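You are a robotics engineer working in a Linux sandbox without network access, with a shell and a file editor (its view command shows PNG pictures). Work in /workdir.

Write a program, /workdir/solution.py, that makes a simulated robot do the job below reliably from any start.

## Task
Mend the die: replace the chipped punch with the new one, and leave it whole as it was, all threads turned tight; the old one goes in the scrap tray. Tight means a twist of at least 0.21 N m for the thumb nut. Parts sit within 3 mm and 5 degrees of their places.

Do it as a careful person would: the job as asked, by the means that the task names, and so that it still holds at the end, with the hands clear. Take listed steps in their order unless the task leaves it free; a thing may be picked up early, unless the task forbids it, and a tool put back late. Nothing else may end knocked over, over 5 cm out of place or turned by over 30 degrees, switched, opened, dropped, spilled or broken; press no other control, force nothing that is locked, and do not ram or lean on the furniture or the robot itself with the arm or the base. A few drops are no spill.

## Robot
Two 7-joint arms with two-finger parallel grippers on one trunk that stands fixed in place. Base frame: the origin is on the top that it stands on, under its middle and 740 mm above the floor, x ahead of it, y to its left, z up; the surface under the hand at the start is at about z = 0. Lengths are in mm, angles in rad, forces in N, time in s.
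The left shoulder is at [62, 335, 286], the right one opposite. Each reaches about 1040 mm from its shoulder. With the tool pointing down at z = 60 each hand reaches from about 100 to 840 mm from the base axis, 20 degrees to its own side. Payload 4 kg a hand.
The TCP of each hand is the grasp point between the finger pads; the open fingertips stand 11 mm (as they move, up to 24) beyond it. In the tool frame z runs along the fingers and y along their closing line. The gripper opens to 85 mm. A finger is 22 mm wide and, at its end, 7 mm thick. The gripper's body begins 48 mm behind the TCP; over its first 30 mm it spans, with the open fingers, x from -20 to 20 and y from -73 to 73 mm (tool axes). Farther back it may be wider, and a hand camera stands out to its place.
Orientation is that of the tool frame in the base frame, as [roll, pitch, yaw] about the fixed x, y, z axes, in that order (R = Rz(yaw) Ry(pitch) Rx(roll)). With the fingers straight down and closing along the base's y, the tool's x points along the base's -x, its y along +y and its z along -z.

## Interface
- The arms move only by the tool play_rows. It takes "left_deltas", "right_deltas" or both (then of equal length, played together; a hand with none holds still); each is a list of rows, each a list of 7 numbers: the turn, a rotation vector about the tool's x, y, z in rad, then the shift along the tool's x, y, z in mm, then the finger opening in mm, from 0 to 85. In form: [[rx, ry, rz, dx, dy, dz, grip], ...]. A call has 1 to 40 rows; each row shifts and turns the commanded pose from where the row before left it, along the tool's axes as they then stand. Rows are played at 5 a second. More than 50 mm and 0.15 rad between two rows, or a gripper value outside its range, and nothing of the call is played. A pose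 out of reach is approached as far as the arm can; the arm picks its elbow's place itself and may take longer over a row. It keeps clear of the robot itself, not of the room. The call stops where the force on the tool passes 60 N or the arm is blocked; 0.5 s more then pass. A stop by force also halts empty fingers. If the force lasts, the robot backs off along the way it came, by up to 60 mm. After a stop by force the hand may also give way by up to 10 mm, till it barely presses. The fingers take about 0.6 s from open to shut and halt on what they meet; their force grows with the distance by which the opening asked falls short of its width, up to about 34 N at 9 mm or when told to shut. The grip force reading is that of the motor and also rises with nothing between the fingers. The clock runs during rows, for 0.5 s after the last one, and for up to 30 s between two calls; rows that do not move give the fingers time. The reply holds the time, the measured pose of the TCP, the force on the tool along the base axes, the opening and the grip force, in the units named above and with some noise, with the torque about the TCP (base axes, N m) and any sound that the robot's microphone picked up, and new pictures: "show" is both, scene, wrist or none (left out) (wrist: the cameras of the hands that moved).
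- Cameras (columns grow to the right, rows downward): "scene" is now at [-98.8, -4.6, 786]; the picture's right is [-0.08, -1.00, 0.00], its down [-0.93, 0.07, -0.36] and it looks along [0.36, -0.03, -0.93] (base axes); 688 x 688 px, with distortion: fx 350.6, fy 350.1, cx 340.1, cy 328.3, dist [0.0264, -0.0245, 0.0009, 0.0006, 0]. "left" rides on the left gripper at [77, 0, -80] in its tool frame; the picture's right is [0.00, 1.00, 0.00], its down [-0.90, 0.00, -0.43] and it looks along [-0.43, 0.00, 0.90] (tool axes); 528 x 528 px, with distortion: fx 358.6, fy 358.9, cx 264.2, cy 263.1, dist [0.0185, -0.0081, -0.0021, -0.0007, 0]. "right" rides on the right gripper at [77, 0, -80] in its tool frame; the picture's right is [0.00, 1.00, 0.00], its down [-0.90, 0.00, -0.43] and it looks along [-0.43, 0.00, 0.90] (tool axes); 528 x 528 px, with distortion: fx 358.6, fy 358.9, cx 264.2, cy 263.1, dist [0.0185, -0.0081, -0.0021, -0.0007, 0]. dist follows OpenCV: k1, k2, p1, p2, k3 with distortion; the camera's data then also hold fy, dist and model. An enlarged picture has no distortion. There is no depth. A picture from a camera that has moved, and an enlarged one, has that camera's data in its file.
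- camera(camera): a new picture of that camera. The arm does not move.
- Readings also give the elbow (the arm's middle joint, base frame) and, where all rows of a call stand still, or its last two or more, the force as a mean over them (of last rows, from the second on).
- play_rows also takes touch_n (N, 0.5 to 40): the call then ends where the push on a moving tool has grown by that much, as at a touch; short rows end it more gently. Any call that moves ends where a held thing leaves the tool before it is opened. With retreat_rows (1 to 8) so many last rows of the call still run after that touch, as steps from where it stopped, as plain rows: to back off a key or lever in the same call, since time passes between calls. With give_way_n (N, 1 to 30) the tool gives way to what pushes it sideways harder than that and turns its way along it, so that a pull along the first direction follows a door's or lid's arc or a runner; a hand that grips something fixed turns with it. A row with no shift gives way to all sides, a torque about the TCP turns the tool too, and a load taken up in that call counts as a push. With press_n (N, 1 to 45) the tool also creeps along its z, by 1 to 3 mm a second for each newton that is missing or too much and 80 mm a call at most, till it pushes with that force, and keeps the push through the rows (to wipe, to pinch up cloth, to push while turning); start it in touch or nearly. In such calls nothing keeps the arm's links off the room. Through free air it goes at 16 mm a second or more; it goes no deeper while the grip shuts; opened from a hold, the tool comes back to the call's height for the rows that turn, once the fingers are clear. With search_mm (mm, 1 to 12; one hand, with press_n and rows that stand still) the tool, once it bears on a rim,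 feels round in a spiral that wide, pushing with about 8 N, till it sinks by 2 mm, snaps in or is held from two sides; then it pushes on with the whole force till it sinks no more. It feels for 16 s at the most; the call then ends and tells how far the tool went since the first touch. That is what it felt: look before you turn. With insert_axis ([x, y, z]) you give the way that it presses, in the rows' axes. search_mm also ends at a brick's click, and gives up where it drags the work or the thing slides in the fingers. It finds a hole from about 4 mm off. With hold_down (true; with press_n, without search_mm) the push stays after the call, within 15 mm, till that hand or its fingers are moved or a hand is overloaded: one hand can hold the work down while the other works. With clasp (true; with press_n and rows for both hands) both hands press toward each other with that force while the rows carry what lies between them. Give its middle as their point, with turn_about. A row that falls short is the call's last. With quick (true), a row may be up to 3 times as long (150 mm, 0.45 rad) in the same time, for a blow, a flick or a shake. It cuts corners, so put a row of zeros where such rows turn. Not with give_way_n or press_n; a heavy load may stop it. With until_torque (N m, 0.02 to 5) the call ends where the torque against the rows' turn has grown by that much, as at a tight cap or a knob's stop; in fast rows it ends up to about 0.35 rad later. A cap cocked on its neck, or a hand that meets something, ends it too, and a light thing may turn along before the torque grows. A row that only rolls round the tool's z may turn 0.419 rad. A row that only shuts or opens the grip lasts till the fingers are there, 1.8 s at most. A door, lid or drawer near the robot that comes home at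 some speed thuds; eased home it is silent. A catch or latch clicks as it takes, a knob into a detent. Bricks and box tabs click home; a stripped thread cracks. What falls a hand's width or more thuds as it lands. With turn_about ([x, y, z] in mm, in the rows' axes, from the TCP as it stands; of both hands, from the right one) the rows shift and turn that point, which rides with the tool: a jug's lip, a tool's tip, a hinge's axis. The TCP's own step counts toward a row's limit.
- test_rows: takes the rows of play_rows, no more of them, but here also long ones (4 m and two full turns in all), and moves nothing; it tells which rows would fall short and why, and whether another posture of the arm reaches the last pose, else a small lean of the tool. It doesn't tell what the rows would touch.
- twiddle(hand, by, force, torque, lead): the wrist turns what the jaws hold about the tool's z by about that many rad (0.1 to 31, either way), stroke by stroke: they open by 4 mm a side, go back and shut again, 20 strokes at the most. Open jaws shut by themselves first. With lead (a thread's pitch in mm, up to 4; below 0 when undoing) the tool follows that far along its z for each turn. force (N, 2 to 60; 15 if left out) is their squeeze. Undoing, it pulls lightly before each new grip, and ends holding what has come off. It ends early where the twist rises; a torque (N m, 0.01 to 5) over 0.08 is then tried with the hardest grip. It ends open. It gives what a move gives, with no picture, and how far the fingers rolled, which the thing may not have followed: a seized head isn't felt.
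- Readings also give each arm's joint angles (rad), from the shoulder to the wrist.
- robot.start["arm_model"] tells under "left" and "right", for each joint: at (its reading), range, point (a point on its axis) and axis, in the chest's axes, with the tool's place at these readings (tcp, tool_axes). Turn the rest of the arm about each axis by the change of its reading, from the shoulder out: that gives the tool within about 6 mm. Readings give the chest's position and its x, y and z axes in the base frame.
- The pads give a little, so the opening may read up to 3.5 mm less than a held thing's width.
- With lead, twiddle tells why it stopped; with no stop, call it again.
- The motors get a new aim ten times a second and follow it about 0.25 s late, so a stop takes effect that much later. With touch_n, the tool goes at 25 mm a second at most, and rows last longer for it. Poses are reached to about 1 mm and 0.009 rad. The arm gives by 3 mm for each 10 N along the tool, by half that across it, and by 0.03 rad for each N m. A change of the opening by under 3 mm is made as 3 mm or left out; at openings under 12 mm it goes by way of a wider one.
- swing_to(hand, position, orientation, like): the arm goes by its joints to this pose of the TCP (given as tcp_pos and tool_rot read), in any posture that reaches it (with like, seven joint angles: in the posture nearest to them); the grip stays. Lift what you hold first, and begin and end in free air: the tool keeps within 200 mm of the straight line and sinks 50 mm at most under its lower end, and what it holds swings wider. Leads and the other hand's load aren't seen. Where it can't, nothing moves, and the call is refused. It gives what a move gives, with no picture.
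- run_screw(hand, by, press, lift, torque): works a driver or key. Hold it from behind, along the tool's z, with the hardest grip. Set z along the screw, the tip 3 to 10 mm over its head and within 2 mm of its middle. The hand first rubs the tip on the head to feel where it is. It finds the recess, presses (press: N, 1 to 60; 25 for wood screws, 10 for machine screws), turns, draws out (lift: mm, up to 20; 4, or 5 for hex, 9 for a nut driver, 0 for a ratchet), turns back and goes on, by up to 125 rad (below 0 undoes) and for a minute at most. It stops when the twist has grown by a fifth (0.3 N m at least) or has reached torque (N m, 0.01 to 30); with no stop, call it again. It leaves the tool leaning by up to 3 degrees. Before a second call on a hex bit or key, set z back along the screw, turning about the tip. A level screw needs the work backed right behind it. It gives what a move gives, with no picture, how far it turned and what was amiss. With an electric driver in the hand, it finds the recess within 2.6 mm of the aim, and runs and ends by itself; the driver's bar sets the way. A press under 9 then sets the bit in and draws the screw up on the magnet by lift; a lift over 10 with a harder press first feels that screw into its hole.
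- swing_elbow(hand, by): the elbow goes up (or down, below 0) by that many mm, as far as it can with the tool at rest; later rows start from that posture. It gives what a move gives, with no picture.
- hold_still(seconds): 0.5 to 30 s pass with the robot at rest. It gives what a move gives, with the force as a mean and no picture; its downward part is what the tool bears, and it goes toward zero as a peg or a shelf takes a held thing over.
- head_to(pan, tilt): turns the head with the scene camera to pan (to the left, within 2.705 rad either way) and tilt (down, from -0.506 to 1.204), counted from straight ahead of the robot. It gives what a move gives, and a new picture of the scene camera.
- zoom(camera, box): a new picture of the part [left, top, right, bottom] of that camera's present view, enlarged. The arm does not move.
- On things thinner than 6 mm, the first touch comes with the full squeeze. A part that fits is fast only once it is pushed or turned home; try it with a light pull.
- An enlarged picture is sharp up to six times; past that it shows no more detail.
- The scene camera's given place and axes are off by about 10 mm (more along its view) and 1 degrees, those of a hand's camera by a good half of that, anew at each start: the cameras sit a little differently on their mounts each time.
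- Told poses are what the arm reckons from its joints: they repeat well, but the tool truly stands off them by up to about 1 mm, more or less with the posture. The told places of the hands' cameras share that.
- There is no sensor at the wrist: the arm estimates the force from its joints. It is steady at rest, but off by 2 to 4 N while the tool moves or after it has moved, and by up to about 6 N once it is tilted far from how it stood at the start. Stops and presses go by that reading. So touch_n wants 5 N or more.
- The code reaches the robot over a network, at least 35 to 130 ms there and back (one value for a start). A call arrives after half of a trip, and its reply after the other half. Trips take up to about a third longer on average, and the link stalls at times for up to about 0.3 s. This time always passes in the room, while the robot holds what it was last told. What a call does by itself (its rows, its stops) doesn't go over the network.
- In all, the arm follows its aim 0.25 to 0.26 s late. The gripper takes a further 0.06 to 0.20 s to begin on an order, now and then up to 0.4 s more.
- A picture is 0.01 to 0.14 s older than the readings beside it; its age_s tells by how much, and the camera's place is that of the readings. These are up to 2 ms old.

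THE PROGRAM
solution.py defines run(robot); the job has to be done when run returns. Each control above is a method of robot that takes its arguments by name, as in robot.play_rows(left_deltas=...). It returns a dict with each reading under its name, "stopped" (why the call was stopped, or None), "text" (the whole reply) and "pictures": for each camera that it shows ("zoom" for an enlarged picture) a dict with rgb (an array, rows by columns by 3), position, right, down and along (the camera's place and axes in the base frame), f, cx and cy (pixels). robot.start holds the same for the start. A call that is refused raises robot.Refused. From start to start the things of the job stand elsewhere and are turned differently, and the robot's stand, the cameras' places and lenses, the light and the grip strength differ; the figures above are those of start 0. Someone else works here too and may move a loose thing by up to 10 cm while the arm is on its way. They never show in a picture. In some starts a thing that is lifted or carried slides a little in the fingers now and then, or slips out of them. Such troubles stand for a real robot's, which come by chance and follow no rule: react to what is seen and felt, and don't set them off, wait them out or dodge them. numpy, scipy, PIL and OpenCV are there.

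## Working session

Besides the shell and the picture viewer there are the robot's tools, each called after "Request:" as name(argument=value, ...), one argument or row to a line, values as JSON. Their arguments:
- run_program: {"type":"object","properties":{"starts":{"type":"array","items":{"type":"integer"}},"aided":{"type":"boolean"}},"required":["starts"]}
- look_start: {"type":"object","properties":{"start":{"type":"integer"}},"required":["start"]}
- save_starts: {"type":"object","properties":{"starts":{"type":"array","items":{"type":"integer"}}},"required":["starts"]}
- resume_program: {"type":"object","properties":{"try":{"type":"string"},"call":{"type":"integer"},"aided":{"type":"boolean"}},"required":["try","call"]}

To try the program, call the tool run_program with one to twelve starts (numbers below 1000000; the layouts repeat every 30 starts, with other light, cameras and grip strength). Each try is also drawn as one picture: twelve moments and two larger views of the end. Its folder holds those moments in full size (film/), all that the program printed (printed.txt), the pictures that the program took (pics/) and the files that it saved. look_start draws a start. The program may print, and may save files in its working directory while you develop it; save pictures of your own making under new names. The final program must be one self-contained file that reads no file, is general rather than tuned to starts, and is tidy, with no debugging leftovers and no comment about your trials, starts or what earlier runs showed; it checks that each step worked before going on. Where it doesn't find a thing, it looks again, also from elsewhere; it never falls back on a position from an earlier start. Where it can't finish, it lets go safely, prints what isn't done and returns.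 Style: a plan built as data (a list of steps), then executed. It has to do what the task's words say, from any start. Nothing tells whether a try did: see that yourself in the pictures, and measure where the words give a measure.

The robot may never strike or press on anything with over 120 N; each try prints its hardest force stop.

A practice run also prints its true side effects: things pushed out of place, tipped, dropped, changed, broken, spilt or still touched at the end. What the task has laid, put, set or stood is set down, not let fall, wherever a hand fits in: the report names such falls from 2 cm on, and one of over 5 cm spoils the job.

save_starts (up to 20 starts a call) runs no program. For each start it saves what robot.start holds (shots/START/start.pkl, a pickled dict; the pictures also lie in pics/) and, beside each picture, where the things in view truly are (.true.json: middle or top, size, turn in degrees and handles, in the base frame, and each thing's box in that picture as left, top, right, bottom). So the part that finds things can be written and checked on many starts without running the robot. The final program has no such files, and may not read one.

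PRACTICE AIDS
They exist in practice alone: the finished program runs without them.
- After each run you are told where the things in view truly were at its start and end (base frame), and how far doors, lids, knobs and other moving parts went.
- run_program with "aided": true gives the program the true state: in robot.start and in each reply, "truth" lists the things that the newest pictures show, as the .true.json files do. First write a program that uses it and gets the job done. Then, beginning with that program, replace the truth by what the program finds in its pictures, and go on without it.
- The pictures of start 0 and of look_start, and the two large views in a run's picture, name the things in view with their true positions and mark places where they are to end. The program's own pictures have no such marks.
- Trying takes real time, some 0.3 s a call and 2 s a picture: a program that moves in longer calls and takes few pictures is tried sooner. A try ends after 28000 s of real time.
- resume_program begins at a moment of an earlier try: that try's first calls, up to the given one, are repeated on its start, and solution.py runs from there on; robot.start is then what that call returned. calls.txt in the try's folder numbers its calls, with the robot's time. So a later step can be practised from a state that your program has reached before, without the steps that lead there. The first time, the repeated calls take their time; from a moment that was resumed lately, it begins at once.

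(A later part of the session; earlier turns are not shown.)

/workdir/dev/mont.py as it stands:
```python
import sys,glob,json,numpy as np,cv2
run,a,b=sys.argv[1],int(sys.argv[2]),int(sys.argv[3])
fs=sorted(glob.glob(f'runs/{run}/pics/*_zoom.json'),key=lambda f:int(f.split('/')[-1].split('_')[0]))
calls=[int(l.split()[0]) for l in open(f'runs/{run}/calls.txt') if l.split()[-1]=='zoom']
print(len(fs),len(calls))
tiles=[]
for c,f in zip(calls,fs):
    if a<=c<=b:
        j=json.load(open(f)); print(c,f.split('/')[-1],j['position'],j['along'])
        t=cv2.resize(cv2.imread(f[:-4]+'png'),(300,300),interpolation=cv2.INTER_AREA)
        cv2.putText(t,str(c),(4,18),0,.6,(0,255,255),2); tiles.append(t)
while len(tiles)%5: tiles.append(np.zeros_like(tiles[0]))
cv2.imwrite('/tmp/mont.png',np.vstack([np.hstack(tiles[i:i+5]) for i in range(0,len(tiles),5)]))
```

View /tmp/mont.png

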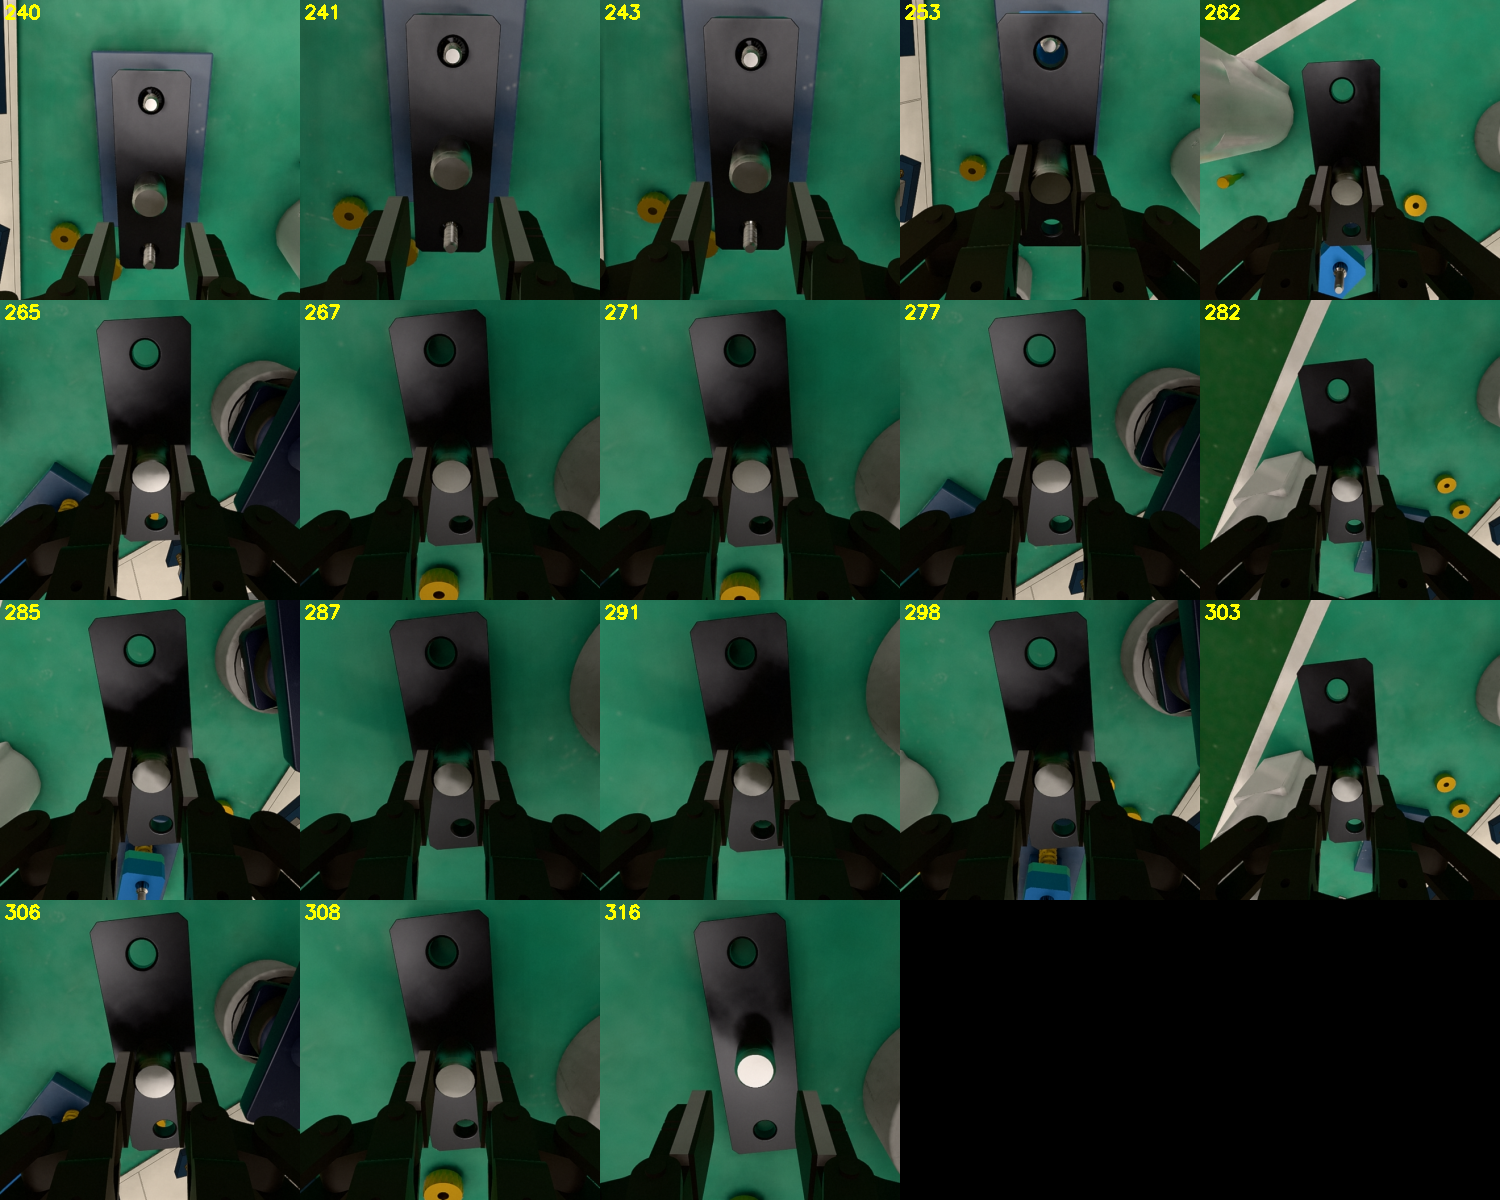

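```bash
cd /workdir; python3 dev/mont.py 032_start286 225 300 | cut -c1-100; cp /tmp/mont.png /tmp/mont1.png; python3 dev/mont.py 032_start279 425 475 | cut -c1-100; grep -n "^def fit(" -A52 src/b_vision.py
```

```text
148 148
231 266_zoom.json [240.5, -120.6, 229.9] [-0.0828, -0.4227, -0.9025]
236 271_zoom.json [355.0, -275.2, 249.7] [-0.3008, 0.3095, -0.902]
237 272_zoom.json [354.9, -275.3, 249.8] [-0.3007, 0.3095, -0.9021]
239 274_zoom.json [354.3, -276.1, 117.2] [-0.3011, 0.3099, -0.9018]
247 283_zoom.json [354.0, -276.7, 149.2] [-0.2977, 0.312, -0.9022]
252 288_zoom.json [249.7, -200.4, 261.6] [-0.4221, 0.0631, -0.9044]
253 289_zoom.json [249.9, -200.4, 261.5] [-0.4224, 0.0633, -0.9042]
255 291_zoom.json [250.4, -199.1, 244.4] [-0.4315, 0.0601, -0.9002]
263 299_zoom.json [250.3, -200.2, 242.6] [-0.4306, 0.0648, -0.9003]
270 307_zoom.json [235.0, -245.0, 262.0] [0.3042, 0.3076, -0.9016]
273 310_zoom.json [305.1, -316.6, 261.0] [0.3128, 0.3085, -0.8983]
275 312_zoom.json [303.6, -314.7, 132.4] [0.3185, 0.3024, -0.8984]
282 320_zoom.json [303.6, -316.0, 132.0] [0.3159, 0.3128, -0.8958]
288 326_zoom.json [303.0, -315.0, 253.3] [0.3183, 0.3025, -0.8984]
293 331_zoom.json [234.4, -244.3, 266.3] [0.3059, 0.3055, -0.9017]
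296 334_zoom.json [306.1, -313.1, 267.5] [0.3035, 0.2927, -0.9067]
298 336_zoom.json [304.9, -312.6, 135.6] [0.3064, 0.2904, -0.9066]
156 156
425 474_zoom.json [264.9, -333.2, 86.2] [-0.943, 0.004, -0.3329]
435 484_zoom.json [263.2, -334.1, 74.0] [-0.9437, 0.0022, -0.3306]
439 488_zoom.json [330.8, -263.0, 200.5] [-0.8447, 0.4437, -0.2994]
440 489_zoom.json [330.7, -263.1, 200.5] [-0.8449, 0.4431, -0.2998]
442 491_zoom.json [330.5, -262.8, 132.1] [-0.8434, 0.4372, -0.3123]
448 497_zoom.json [329.7, -260.9, 141.7] [-0.8434, 0.4372, -0.3125]
449 498_zoom.json [329.8, -260.9, 141.7] [-0.8433, 0.4372, -0.3126]
453 502_zoom.json [299.3, -165.1, 285.1] [-0.3717, -0.2131, -0.9036]
457 507_zoom.json [298.8, -162.9, 337.9] [-0.3719, -0.2121, -0.9037]
458 508_zoom.json [298.8, -162.9, 337.7] [-0.3723, -0.2123, -0.9035]
467 517_zoom.json [335.1, -417.6, 267.2] [-0.1246, 0.1349, -0.983]
469 519_zoom.json [335.8, -416.6, 154.8] [-0.1255, 0.1272, -0.9839]
250:def fit(view, things, others, spans, leeway, axes=np.eye(3), colour=None):
251-    """Fit things[0] to the view, from where it is and after a search; tell how well the best fit agrees."""
252-    thing, before, fits = things[0], things[0].local, []
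253-    for odds, reaches, searching in ((1, COARSE, False), (.95, FINE, False), (.85, COARSE, True)):
254-        thing.local = before
255-        if searching:
256-            search(view, things, others, pose(thing.centre, axes), spans)
257-        settle([view], [thing], things[1:] + others, pose(thing.centre, axes), leeway, reaches)
258-        score = agreement(view, things, others, colour)
259-        fits.append((odds * score, score, thing.local))
260-    _, score, thing.local = max(fits, key=lambda each: each[0])
261-    return score
262-
263-
264-def collar_odds(view, nut, others):
265-    """How far the view bears out the side on which a nut's collar is taken to be: 1 where it cannot tell."""
266-    if nut.lying:
267-        marks = Marks.of([Thing('collar', nut.solids[1:], nut.pose)], view.eye).seen_in(view, [nut] + others)
268-        if len(marks) < 8:
269-            return 1
270-        miss, clearness = marks.offsets(view, 1)
271-        return 2.5 * np.mean((np.abs(miss) < .7) * clearness)
272-    radii = np.linspace(6.2, 12.2, 25)
273-    face = placed(nut.pose, radii[:, None, None] * circle(9) + nut.body.top * UP)
274-    seen = view.sees(face.reshape(-1, 3) + UP, others).reshape(len(radii), -1).all(0)
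275-    if not nut.upright or seen.mean() < .6 or unit(view.eye - nut.centre)[2] > .97:
276-        return 1
277-    shades = cv2.remap(view.rgb, view.project(face[:, seen]).astype(np.float32), None, cv2.INTER_LINEAR)
278-    shades = np.log(shades.sum(-1) + 20)
279-    steps = np.ptp(shades - np.polyval(np.polyfit(radii, shades, 1), radii[:, None]), axis=0)
280-    return 10 if np.percentile(steps, 70) < .14 else .1        # the face without the collar is smooth
281-
282-
283-def shows_pockets(view, plate, others):
284-    """Whether the face that the backing plate turns to the view has the pockets in it."""
285-    radial, face = circle(8), plate.body.top * ((view.eye - plate.centre) @ plate.pose[:3, 2] > 0)
286-    points = placed(plate.pose, np.concatenate([8 * radial + (x, 0, face) for x in POCKETS]))
287-    marks = Marks(points, np.tile(radial, (len(POCKETS), 1)) @ plate.pose[:3, :3].T, np.zeros(len(points), int))
288-    marks = marks.seen_in(view, others)
289-    if len(marks) < 20:
290-        raise Mishap(f'the face of the {plate.name} is hidden')
291-    return marks.offsets(view, 2)[1].mean() > .2
292-
293-
294-def fit_either_way(view, nut, others, spans, leeway, axes, colour):
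295-    """Fit a loose nut as it is and turned over, and keep the likelier."""
296-    fits = []
297-    for odds, change in ((1 if nut.lying else 3, UPRIGHT), (1, NUT_OVER)):
298-        nut.local = nut.local @ change
299-        score = fit(view, [nut], others, spans, leeway, axes, colour)
300-        fits.append((odds * score * collar_odds(view, nut, others), score, nut.local))
301-    _, score, nut.local = max(fits, key=lambda each: each[0])
302-    return score
```

View /tmp/mont1.png

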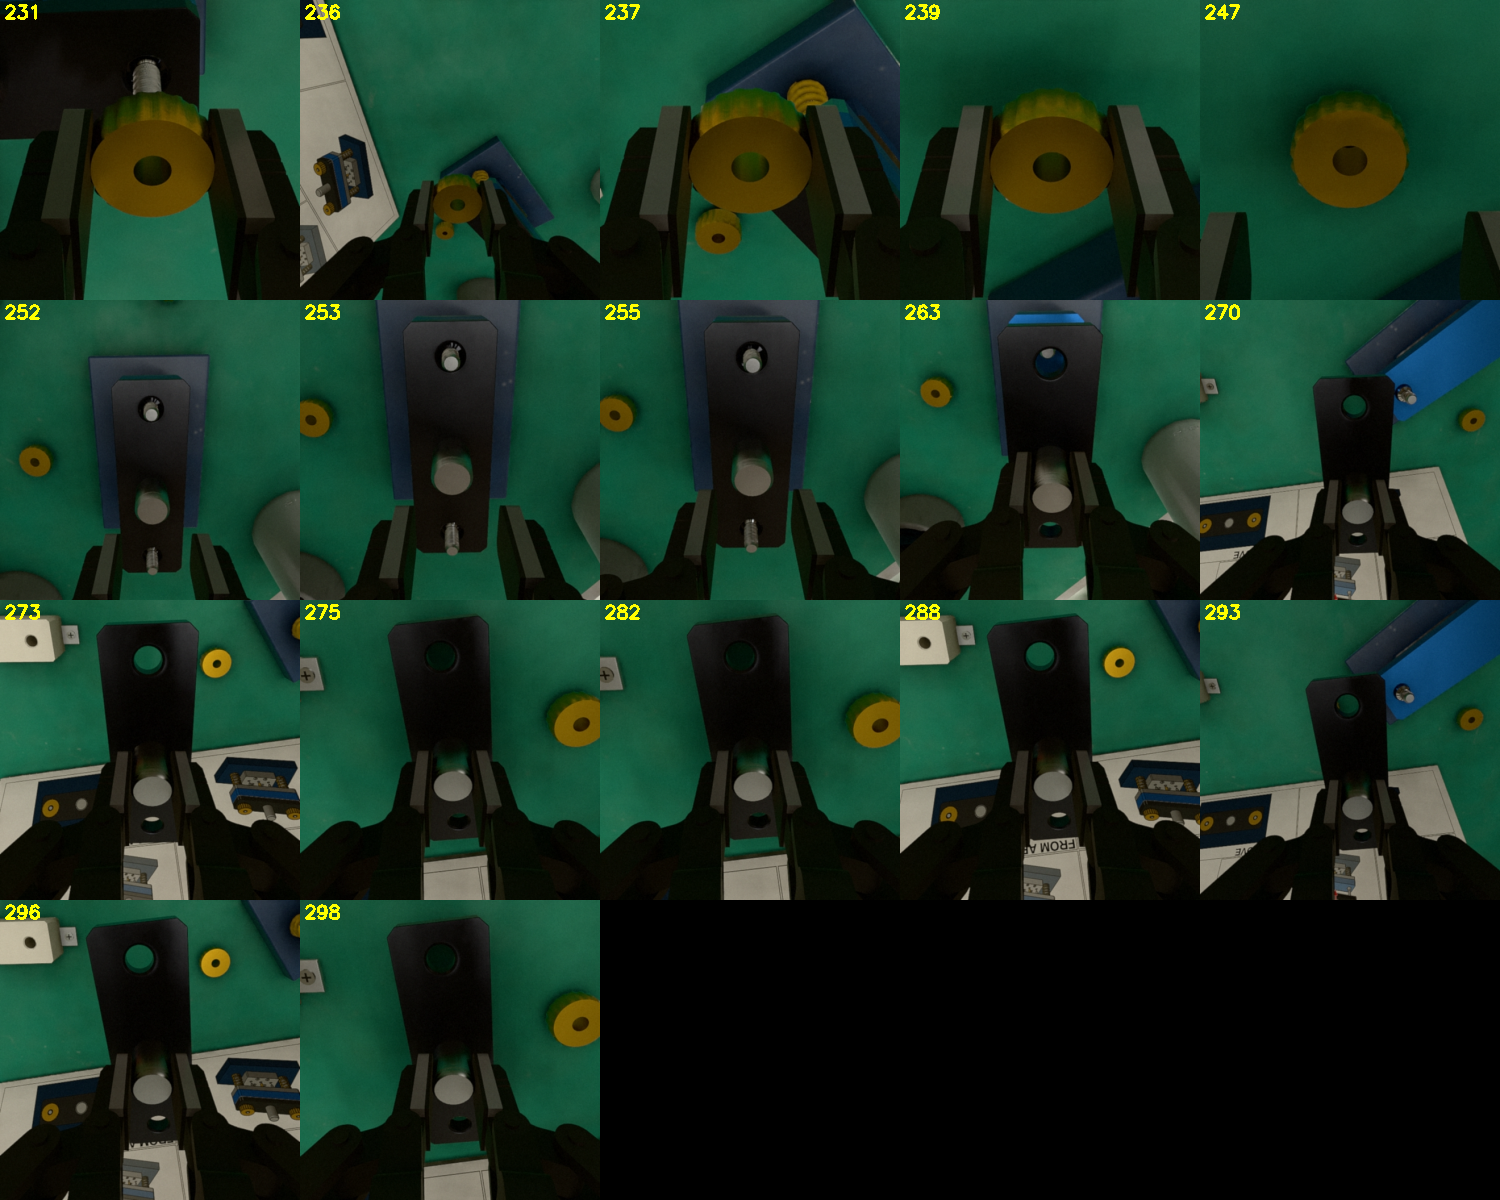

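View /tmp/mont.png

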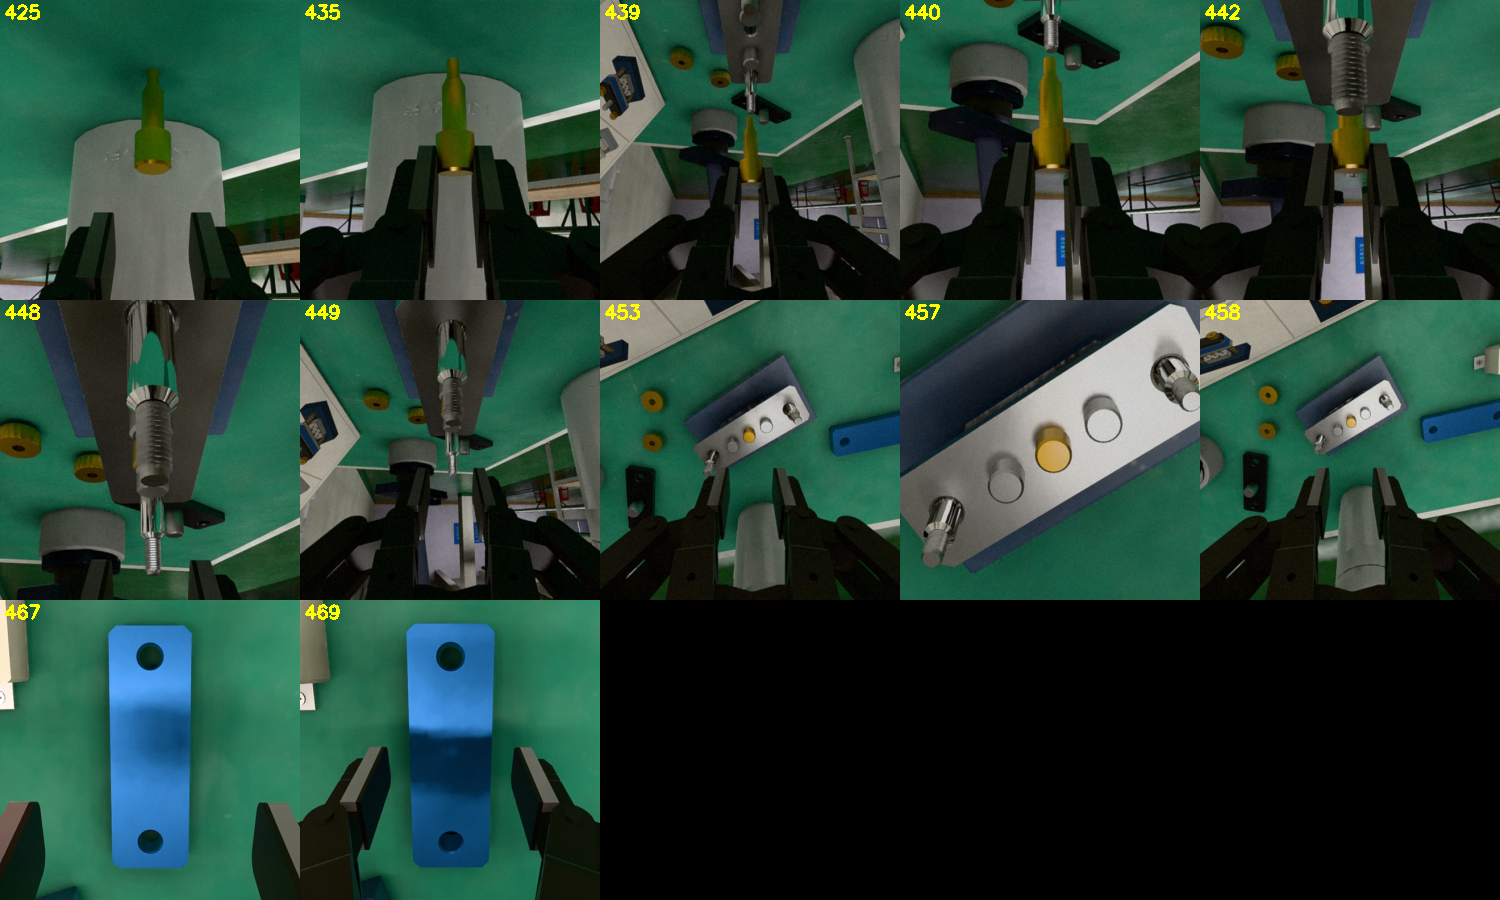

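```bash
cd /workdir; sed -n 1,249p src/b_vision.py
```

```text
# -------------------------------------------------------------------------------------- vision

ROOM = (-400, 800), (-800, 800)         # the ranges of x and y in which things are looked for
COLOURS = ('mat', 'other', 'gold', 'red', 'brown', 'blue', 'dark', 'black', 'steel', 'white')
COARSE, FINE = (3, 2, 1.2, .8, .8), (1.2, .8, .8)       # how far edges are looked for, round by round


def colour_bits(rgb):
    """For each pixel, one bit for each of COLOURS that it may pass for."""
    hue, sat, val = cv2.split(cv2.cvtColor(rgb / 255, cv2.COLOR_RGB2HSV))
    green = (hue > 125) & (hue < 185) & (sat > .35) & (val > .08)
    bluish = (hue > 185) & (hue < 290)
    tests = dict(mat=green, other=~green,
                 gold=(hue > 25) & (hue < 65) & (sat > np.minimum(.34, 1.2 - val)) & (val > .15),
                 red=((hue > 335) | (hue < 18)) & (sat > .45) & (val > .12),
                 brown=(hue > 6) & (hue < 50) & (sat > .25) & (val < .5),
                 blue=(hue > 190) & (hue < 235) & (sat > np.minimum(.68, 1.35 - val)) & (val > .12),
                 dark=(sat < .35) & (val < .62) | bluish & (sat > .2) | ~green & (val < .15),
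                 steel=sat < .35, white=(sat < .34) & (val > .45))
    tests['black'] = tests['dark'] & ~tests['blue']
    return sum(tests[name].astype(np.uint16) << bit for bit, name in enumerate(COLOURS))


def camera_pose(picture):
    axes = np.column_stack([picture['right'], picture['down'], picture['along']])
    return pose(picture['position'], turn(turn_of(axes)))


class Camera:
    """One of the robot's cameras, with what is known of the error in its told place."""

    def __init__(self, name, picture, doubt, arm=None):
        self.name, self.doubt, self.arm = name, doubt, arm
        self.focus, self.middle = picture['f'], np.array([picture['cx'], picture['cy']])
        self.size = len(picture['rgb'])
        self.mount = inv(arm.pose) @ camera_pose(picture) if arm else camera_pose(picture)
        self.correction, self.calibrated = np.eye(4), False

    @property
    def pose(self):
        return (self.arm.pose @ self.mount if self.arm else self.mount) @ self.correction

    def told(self, picture):
        """The told pose for a picture.  On a hand, the place is reckoned from the tool's, so that the two agree."""
        told = camera_pose(picture)
        return pose((self.arm.pose @ self.mount)[:3, 3], told[:3, :3]) if self.arm else told

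    def box(self, point, radius):
        """The part of the picture that shows a ball round this point."""
        x, y, depth = placed(inv(self.pose), point[None])[0]
        half = np.clip(radius * self.focus / max(depth, 1), self.size / 12, self.size / 2)
        middle = np.clip(self.middle + self.focus * np.array([x, y]) / max(depth, 1), half, self.size - half)
        corner = (middle - half).astype(int)
        return [*corner.tolist(), *(corner + int(2 * half)).tolist()]

    def adopt(self, view, doubt):
        """Take over the error that was found in the place of this view."""
        self.correction, self.doubt, self.calibrated = inv(view.told) @ view.pose, doubt, True
        view.doubt = doubt


class View:
    """An undistorted picture, the place of its camera, and which of its pixels the robot leaves clear."""

    def __init__(self, picture, camera, balls):
        self.told, self.doubt = camera.told(picture), camera.doubt
        self.pose = self.told @ camera.correction
        self.focus, self.middle = picture['f'], np.array([picture['cx'], picture['cy']])
        self.rgb = cv2.GaussianBlur(picture['rgb'].astype(np.float32), (0, 0), .8)
        self.bits = colour_bits(self.rgb)
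        self.clear = self.clear_of(balls)

    def clear_of(self, balls):
        height, width = self.bits.shape
        pixels = grid(np.arange(1.5, height, 4), np.arange(1.5, width, 4))[:, ::-1]
        rays = unit(np.column_stack([(pixels - self.middle) / self.focus, np.ones(len(pixels))]))
        centres = placed(inv(self.pose), balls[:, :3])
        tangents = (centres ** 2).sum(-1) - balls[:, 3] ** 2
        ahead = (tangents > 400) & (centres[:, 2] > 0)
        missed = (rays @ centres[ahead].T < np.sqrt(tangents[ahead])).all(-1)
        clear = cv2.resize(missed.reshape(len(np.arange(1.5, height, 4)), -1).astype(np.uint8), (width, height)) > 0
        clear[:2] = clear[-2:] = clear[:, :2] = clear[:, -2:] = False
        return clear

    @property
    def eye(self):
        return self.pose[:3, 3]

    def project(self, points):
        local = placed(inv(self.pose), points)
        return local[..., :2] * (self.focus / np.maximum(local[..., 2:], 1)) + self.middle

    def pixel_size(self, point):
        return max((point - self.eye) @ self.pose[:3, 2], 20) / self.focus

    def lookup(self, points):
        """The pixels that show these points, as an index, and whether those are in clear view."""
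        pixels = np.clip(self.project(points) + .5, 0, np.array(self.bits.shape[::-1]) - 1).astype(int)
        index = pixels[..., 1], pixels[..., 0]
        return index, self.clear[index]

    def shows(self, points, colour):
        index, clear = self.lookup(points)
        return clear & (self.bits[index] >> COLOURS.index(colour) & 1 > 0)

    def sees(self, points, things=()):
        """Whether each point is in the picture with neither the robot nor a thing before it."""
        seen = self.lookup(points)[1]
        for thing in things:
            if seen.any():
                seen[seen] = ~thing.hides(points[seen], self.eye)
        return seen


@dataclass
class Marks:
    """Points on the edges of things, with normals that point outward, square to the line of sight."""
    points: np.ndarray
    normals: np.ndarray
    colours: np.ndarray

    @classmethod
    def of(cls, things, eye):
        found = [(np.zeros((0, 3)), np.zeros((0, 3)), np.zeros(0, int))]
        for thing in things:
            local_eye = placed(inv(thing.pose), eye[None])[0]
            for solid in (solid for solid in thing.solids if solid.colour or solid.flanks):
                for points, tangents, inner, colour in solid.contours(local_eye, thing.lying):
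                    normals = unit(np.cross(tangents, points - local_eye))
                    normals *= np.sign((normals * (points - inner)).sum(-1, keepdims=True))
                    if colour:
                        found.append((placed(thing.pose, points), normals @ thing.pose[:3, :3].T,
                                      np.full(len(points), COLOURS.index(colour))))
        return cls(*map(np.concatenate, zip(*found)))

    def __getitem__(self, chosen):
        return Marks(self.points[chosen], self.normals[chosen], self.colours[chosen])

    def __len__(self):
        return len(self.points)

    def seen_in(self, view, things):
        return self[view.sees(self.points + .5 * self.normals + 1.5 * unit(view.eye - self.points), things)]

    def contrast(self, view, motions, reach):
        """For each motion of the marks, how well they lie on edges with their colour inside."""
        scores = []
        for some in np.array_split(motions, 1 + len(motions) * len(self) // 100000):
            inner, seen = view.lookup(placed(some, self.points - reach * self.normals))
            outer, seen_too = view.lookup(placed(some, self.points + reach * self.normals))
            colour = (view.bits[inner] >> self.colours & 1) * (1 - (view.bits[outer] >> self.colours & 1))
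            step = np.minimum(np.abs(view.rgb[inner] - view.rgb[outer]).sum(-1) / 60, 1)
            scores.append(((colour + step) * (seen & seen_too)).mean(-1))
        return np.concatenate(scores)

    def offsets(self, view, reach):
        """How far along its normal the picture has an edge near each mark, and how clear that is."""
        pixel = view.pixel_size(self.points.mean(0))
        reach, spacing = max(reach, 2 * pixel), max(reach / 16, pixel / 2)
        steps = np.arange(-round(reach / spacing) - 2, round(reach / spacing) + 3) * spacing
        pixels = view.project(self.points[:, None] + steps[:, None] * self.normals[:, None])
        profile = cv2.remap(view.rgb, pixels.astype(np.float32), None, cv2.INTER_LINEAR, None, cv2.BORDER_REPLICATE)
        slope, steps = norm(profile[:, 2:] - profile[:, :-2], axis=-1) * pixel / spacing, steps[1:-1]
        before, middle, after = slope[:, :-2], slope[:, 1:-1], slope[:, 2:]
        merit = np.sqrt(middle) * (middle >= before) * (middle > after) * np.exp(-(steps[1:-1] / reach) ** 2)
        best = np.arange(len(self)), merit.argmax(-1)
        shift = (after - before)[best] / np.maximum(2 * (2 * middle - before - after)[best], 1e-6)
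        clearness = np.clip((middle[best] - 3) / 12, 0, 1) * (merit[best] > 0)
        return steps[1:-1][best[1]] + np.clip(shift, -.5, .5) * spacing, clearness


def leverage(marks, frame):
    """How far each mark moves along its normal for each of the six ways in which frame may move."""
    normals = marks.normals @ frame[:3, :3]
    return np.hstack([normals, np.cross(placed(inv(frame), marks.points), normals)])


def search(view, things, others, frame, spans):
    """Move things[0], with the rest riding on it, to its best match within spans in the axes of frame."""
    marks = Marks.of(things, view.eye).seen_in(view, things + others)
    if len(marks) < 12:
        return
    marks = marks[::1 + len(marks) // 160]
    arm = norm(marks.points - frame[:3, 3], axis=-1).mean()
    step = max(1.2, view.pixel_size(frame[:3, 3]), max(spans[:3]) / 9)
    counts = np.ceil(np.multiply(spans, [1, 1, 1, arm, arm, arm]) / step).astype(int)
    changes = grid(*(np.linspace(-span, span, 2 * count + 1) for span, count in zip(spans, counts)))
    motions = nudge(frame, changes)
    remoteness = norm(changes / np.maximum(spans, 1e-9), axis=-1)
    things[0].pose = motions[np.argmax(marks.contrast(view, motions, step) - .03 * remoteness)] @ things[0].pose


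def settle(views, things, others, frame, leeway, reaches, camera_leeway=np.zeros(6)):
    """Fit the pose of things[0], and with camera_leeway that of the views, to the edges in the views."""
    leeway = np.maximum(np.r_[leeway, camera_leeway], 1e-6)
    total = np.zeros(12)
    for reach in reaches:
        rows, misses, weights, scales = [], [], [], []
        for view in views:
            marks = Marks.of(things, view.eye).seen_in(view, things + others)
            if len(marks):
                miss, clearness = marks.offsets(view, reach)
                rows.append(np.hstack([leverage(marks, frame), -leverage(marks, view.pose)]))
                misses.append(miss)
                weights.append(clearness)
                scales.append(np.full(len(marks), max(reach / 3, view.pixel_size(frame[:3, 3]) / 2)))
        if not rows:
            break
        rows, misses, weights, scales = map(np.concatenate, (rows, misses, weights, scales))
        change = np.zeros(12)
        for _ in range(6):
            trust = weights / (scales ** 2 + (misses - rows @ change) ** 2) / 8
            change = np.linalg.solve((rows.T * trust) @ rows + np.diag(leeway ** -2.),
                                     (rows.T * trust) @ misses - total / leeway ** 2)
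        total += change
        motion, step = nudge(frame, change[:6]), nudge(np.eye(4), change[6:])
        things[0].pose, frame = motion @ things[0].pose, motion @ frame
        for view in views:
            view.pose = view.pose @ step


def colouring(view, things, others, colour=None):
    """The share of the things' upper faces in view that shows their own colour, or this one."""
    shown = [[]]
    for thing, solid in ((thing, solid) for thing in things for solid in thing.solids if solid.colour):
        points = placed(thing.pose, solid.patch(thing.pose[2, :3]))
        seen = view.sees(points + unit(view.eye - points), things + others)
        own = 'other' if solid.colour == 'steel' else solid.colour      # steel mirrors whatever is over it
        shown.append(view.shows(points[seen], colour or own))
    return np.concatenate(shown).sum() / max(sum(map(len, shown)), 3)


def agreement(view, things, others, colour=None):
    """How well the view bears out the things where they are thought to be, from 0 to 1.

    Edges are judged for each direction in the picture by itself, and the worst one counts.
    """
    marks = Marks.of(things, view.eye).seen_in(view, things + others)
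    if len(marks) < 16:
        return 0
    slack = max(.6 + things[0].extent / 120, view.doubt / 6, view.pixel_size(marks.points.mean(0)))
    miss, clearness = marks.offsets(view, 1.5 * slack)
    weights = (marks.normals @ view.pose[:3, :3] @ circle(0)[:10].T) ** 4
    shares = ((np.abs(miss) < slack) & (clearness > .2)) @ weights / np.maximum(weights.sum(0), 2)
    return shares.min() * colouring(view, things, others, colour)
```

```bash
cd /workdir; sed -n 228,434p src/a_base.py; sed -n 10,32p src/c_bench.py
```

```text
POST_X, PITCH, THREAD = 52, 1.25, 7.5       # the posts' places; their thread's pitch and length
SHOULDER = 93                               # the height at which the posts narrow to their studs
NUT_HOME = 98                               # the height of a nut's foot when it is screwed down
CORNER = 4                                  # by this much the plates' corners are cut off
POST_HOLES = ((-POST_X, 14.5), (POST_X, 14.5))
DIE = (Solid(160, 96, 0, 20, 'dark', bevel=.4), Solid(126, 40, 20, 60),
       Solid(136, 44, 60, 70, 'steel', holes=((0, 11.2),)),
       *(rod(14, 70, 84, 'steel', x=x, bevel=.9) for x in (-22, 22)),
       *(rod(13, 70, SHOULDER, x=x) for x in (-POST_X, POST_X)),
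       *(rod(8, SHOULDER, 115, 'steel', x=x, bevel=.9) for x in (-POST_X, POST_X)))
DIE_MIDDLE = np.array([[0, 0, 70]])
BACKING_PLATE = (Solid(136, 44, 0, 18, 'blue', holes=POST_HOLES),)
POCKETS = (-22, 0, 22)                      # the backing plate's underside has these for the punch's and pins' heads
SHANK_PLATE = (Solid(136, 44, 0, 10, 'black', holes=POST_HOLES), rod(18, 10, 36.7, 'steel', bevel=.4))
NUT = (rod(30, 4, 15, 'gold', bevel=.9, holes=((0, 8.7),)), rod(18, 0, 4, 'gold', flanks=True))
NEW_PUNCH, OLD_PUNCH = ((rod(14, 30, 44, head, bevel=bevel, flanks=True), rod(9, 11, 30, stem, flanks=True),
                         rod(5, 0, 11, stem, flanks=True))
                        for head, stem, bevel in (('gold', 'gold', .9), ('red', 'brown', 0)))
TRAY_FLOOR = 4
TRAY = (Solid(130, 100, 25.9, 26, 'red'), Solid(130, 100, 2.4, 2.5, 'red'), Solid(130, 100, 0, TRAY_FLOOR),
        *(Solid(130, 5, 0, 26, y=y) for y in (-47.5, 47.5)), *(Solid(5, 100, 0, 26, x=x) for x in (-62.5, 62.5)))
RACK = (Solid(77, 37, 0, 33, 'white', holes=((-20, 10.5), (20, 10.5))), Solid(110, 17, 0, 3))
LEAFLET = (Solid(420, 297, -4, 0, 'other'), Solid(420, 230, -50, 0, y=-33))
MAST = (rod(94, 0, 46), rod(50, 46, 88), Solid(177, 46, 86, 118, x=-6.5), rod(72, 86, 118, x=-68))
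POLE, POLE_FOOT = (rod(38, 0, 720),), pose((5, 0, 102), turn(-.248 * NORTH))
COLUMN = (rod(96, 0, 230), rod(112, 230, 345))

UPRIGHT = np.eye(4)
LEAFLET_STANDING = pose((0, 0, 132.5), turn(1.037 * EAST))
PUNCH_LYING = pose((-22, 0, 2.5), turn(1.44 * NORTH))
NUT_ON_RIM = pose((-7.5, 0, 14.7), turn(np.pi / 2 * NORTH))
NUT_OVER = pose((0, 0, 15), turn(np.pi * NORTH))
PLATE_OVER = pose((0, 0, 18), turn(np.pi * NORTH))
ON_EDGE = pose((0, 7, 22), turn(np.pi / 2 * EAST))
TIPPING = pose((0, 0, 18), turn(.95 * EAST))        # a plate that is let go like this lies down on its face


class Thing:
    """Solids with a pose.  A thing may ride on a carrier: the die, the tray or an arm."""

    def __init__(self, name, solids, where=None, postures=(UPRIGHT,), doubt=0):
        self.name, self.solids, self.body = name, solids, solids[0]
        self.postures = postures        # the ways in which it can rest on a level top
        self.doubt = doubt              # how far it may be from where it is thought to be
        self.carrier, self.found = None, where is not None
        self.local = where if self.found else postures[0]
        self.extent = max(norm([abs(s.x) + s.length / 2, abs(s.y) + (s.width or s.length) / 2,
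                                max(s.top, -s.bottom)]) for s in solids)

    @property
    def known(self):
        return self.found and (self.carrier is None or self.carrier.known)

    @property
    def pose(self):
        return self.local if self.carrier is None else self.carrier.pose @ self.local

    @pose.setter
    def pose(self, where):
        self.local = where if self.carrier is None else inv(self.carrier.pose) @ where

    @property
    def centre(self):
        """The middle of its first solid."""
        return placed(self.pose, self.body.middle[None])[0]

    @property
    def upright(self):
        return self.pose[2, 2] > .7

    @property
    def lying(self):
        return abs(self.pose[2, 2]) < .7

    @property
    def posture(self):
        return min(self.postures, key=lambda posture: abs(posture[2, 2] - self.pose[2, 2]))

    @property
    def ground(self):
        """The height of what it rests on."""
        return self.pose[2, 3] - self.posture[2, 3]

    @property
    def askew(self):
        """Whether it is loose but does not rest on the bench alone."""
        tilts = np.arccos(np.clip([self.pose[2, 2], self.posture[2, 2]], -1, 1))
        return self.carrier is None and (abs(self.ground) > 3 or np.ptp(tilts) > .06)

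    @property
    def breadth(self):
        return self.body.width or self.body.length

    @property
    def round(self):
        """Whether it is the same however it is turned about the vertical."""
        return not (self.lying or self.body.width)

    def hand_over(self, carrier):
        where, self.carrier = self.pose, carrier
        self.pose = where

    def lose(self):
        self.hand_over(None)
        self.found = False

    def distance(self, points, within=100):
        local = placed(inv(self.pose), points)
        near = (local ** 2).sum(-1) < (self.extent + within) ** 2
        result, local = np.full(near.shape, float(within)), local[near]
        result[near] = np.min([solid.distance(local) for solid in self.solids if solid.thick], axis=0)
        return result

    def hides(self, points, eye):
        back = inv(self.pose)
        points, eye = placed(back, points), placed(back, eye[None])[0]
        return np.any([solid.crosses(points, eye) for solid in self.solids if solid.thick], axis=0)


class Part(Thing):
    """A thing that the hands move.

    Its seat is where it comes to rest when it is put on the die, in the die's frame, and its entry
    is how far above that it is still clear of the die.  Its handle is the solid that the fingers cover.
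    """

    def __init__(self, name, solids, seat, entry, postures=(UPRIGHT,), handle=None):
        super().__init__(name, solids, postures=postures)
        self.seat, self.entry, self.handle = pose(seat), entry, handle or self.body

    @property
    def on_edge(self):
        """Whether it is a plate that stands on its edge and has no shank to be taken by."""
        return self.lying and self.handle.width > 0

    @property
    def girth(self):
        """The width between the fingers that hold it."""
        return self.handle.top - self.handle.bottom if self.on_edge else self.handle.width or self.handle.length

    @property
    def opening(self):
        return self.girth + 13

    @property
    def handle_height(self):
        return self.girth if self.lying else self.handle.top - self.handle.bottom

    def grasps(self, lean, headings=HEADINGS):
        """The poses of a tool that grips it with this lean, with the fingertips just above the handle's foot."""
        axis, either_way, tilt, depth = self.pose[:3, 2], np.array([0, np.pi]), np.eye(3), 5.5
        if self.on_edge:
            tilt, headings = tilting(axis * (1, 1, 0), axis), bearing(axis) + either_way
        elif self.lying and not self.body.width:
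            headings = bearing(axis) - np.pi / 2 + either_way
        else:
            tilt, depth = tilting(np.sign(axis[2] + .7) * UP, axis), .39 * (self.handle.top - self.handle.bottom)
            if self.body.width:
                headings = heading(tilt.T @ self.pose[:3, :3]) + self.lying * np.pi / 2 + either_way
        sine = np.sin(lean)
        depth = min(depth, (depth - (11 - 10 * abs(sine)) * abs(sine)) / np.cos(lean))
        middle = placed(self.pose, self.handle.middle[None])[0]
        return pose(middle, tilt @ pointing(headings, lean)) @ pose((10 * sine, 0, depth - fingertip(self.girth)))

    def grasp_like(self, tool, lean=0.):
        """Its grasp with this lean whose heading is nearest to that of the tool."""
        grasps = self.grasps(lean, heading(tool)[None])
        return grasps[np.argmin(np.abs(wrapped(heading(grasps) - heading(tool))))]

    def pinches(self, opening):
        """Poses in which fingers this far open would catch it somehow, just over the ground; and by how much."""
        balls = balls_at(self.pose, self.balls())
        middle = balls[:, :3].mean(0)
        cores = balls[:, :3] if self.body.width or self.body.flanks else middle[None]
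        headings, leans = grid(np.arange(36) * np.pi / 18 + heading(self.pose), LEANS).T
        level = raised(pose(middle * (1, 1, 0), pointing(headings)), self.ground + 1 + 11 * np.abs(np.sin(leans)))
        reach = np.abs(placed(inv(level), cores)[..., 0]).max(-1)
        offsets = np.array([0 * reach, *(side * (reach + 11 - bite) for side in (-1, 1) for bite in (3, 5.5, 8, 14))])
        tips = (level @ pose(offsets[..., None] * EAST) @ spun(leans, NORTH)).reshape(-1, 4, 4)
        x, y, _, radius = np.abs(balls_at(inv(tips), balls)).T
        clear = ((x > 13 + radius) | (y + radius + 2.5 < opening / 2)).all(0)
        x, _, z = placed(inv(tips), cores).T
        bites = np.minimum(11 - np.abs(x), 1 - z).max(0)
        chosen = clear & (bites > 2)
        return tips[chosen] @ pose(-fingertip(opening - 7) * UP), bites[chosen]

    def held_by(self, tool):
        """Its pose in a tool that grips it.  A round one is taken to be turned as the tool is."""
        twist = self.round * (heading(tool) - heading(self.pose)) * np.sign(self.pose[2, 2])
        return inv(tool) @ self.pose @ spun(twist)

    def turnings(self, where):
        """The poses that are as good as this one."""
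        return where @ spun(HEADINGS) if abs(where[2, 2]) > .7 and not self.body.width else where[None]

    def balls(self):
        """Balls in its own frame that roughly fill it."""
        if self.body.width:
            return np.array([(x, y, 9, 11) for x in np.linspace(-60, 60, 7) for y in (-13, 13)])
        if self.body.flanks:
            return np.array([(0, 0, z, 6) for z in (6, 17, 28, 38)])
        return np.column_stack([8 * circle(0)[::4] + 7.5 * UP, np.full(5, 7.5)])


def fingertip(gap):
    """How far the fingertips stand beyond the TCP at this opening."""
    return np.interp(gap, [0, 14, 30, 44, 60, 85], [24.3, 24.4, 23.8, 22.2, 19.3, 11])


class Bench:
    """What is known of the bench and of the things on it."""

    def __init__(self, columns):
        self.die, self.tray, self.rack = Thing('die', DIE), Thing('scrap tray', TRAY), Thing('rack', RACK)
        self.leaflet = Thing('leaflet', LEAFLET, postures=(LEAFLET_STANDING,))
        self.nuts = [Part(name, NUT, (x, 0, NUT_HOME + THREAD), 14, (UPRIGHT, NUT_ON_RIM, NUT_OVER), rod(30, 0, 15))
                     for name, x in (('first nut', -POST_X), ('second nut', POST_X))]
        self.plates = [Part('shank plate', SHANK_PLATE, (0, 0, 88), 33, (UPRIGHT, ON_EDGE), SHANK_PLATE[1]),
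                       Part('backing plate', BACKING_PLATE, (0, 0, 70), 51, (UPRIGHT, ON_EDGE))]
        self.old_punch, self.new_punch = (Part(name, solids, (0, 0, 40), 36, (UPRIGHT, PUNCH_LYING))
                                          for name, solids in (('chipped punch', OLD_PUNCH), ('new punch', NEW_PUNCH)))
        for part in self.nuts + self.plates + [self.old_punch]:
            part.carrier, part.local, part.found = self.die, raised(part.seat, -THREAD * (part in self.nuts)), True
        self.things = [self.die, self.leaflet, self.tray, self.rack,
                       *self.nuts, *self.plates, self.old_punch, self.new_punch]
        self.mast = Thing('mast', MAST, np.eye(4), doubt=3)
        self.fixtures = [self.mast, Thing('pole', POLE, POLE_FOOT, doubt=5),
                         *(Thing('column', COLUMN, pose(foot), doubt=3) for foot in columns)]
        self.columns, self.top, self.walls = np.array(columns), None, []
        self.free = np.zeros(FLOOR_PLAN.shape[:2], bool)
```

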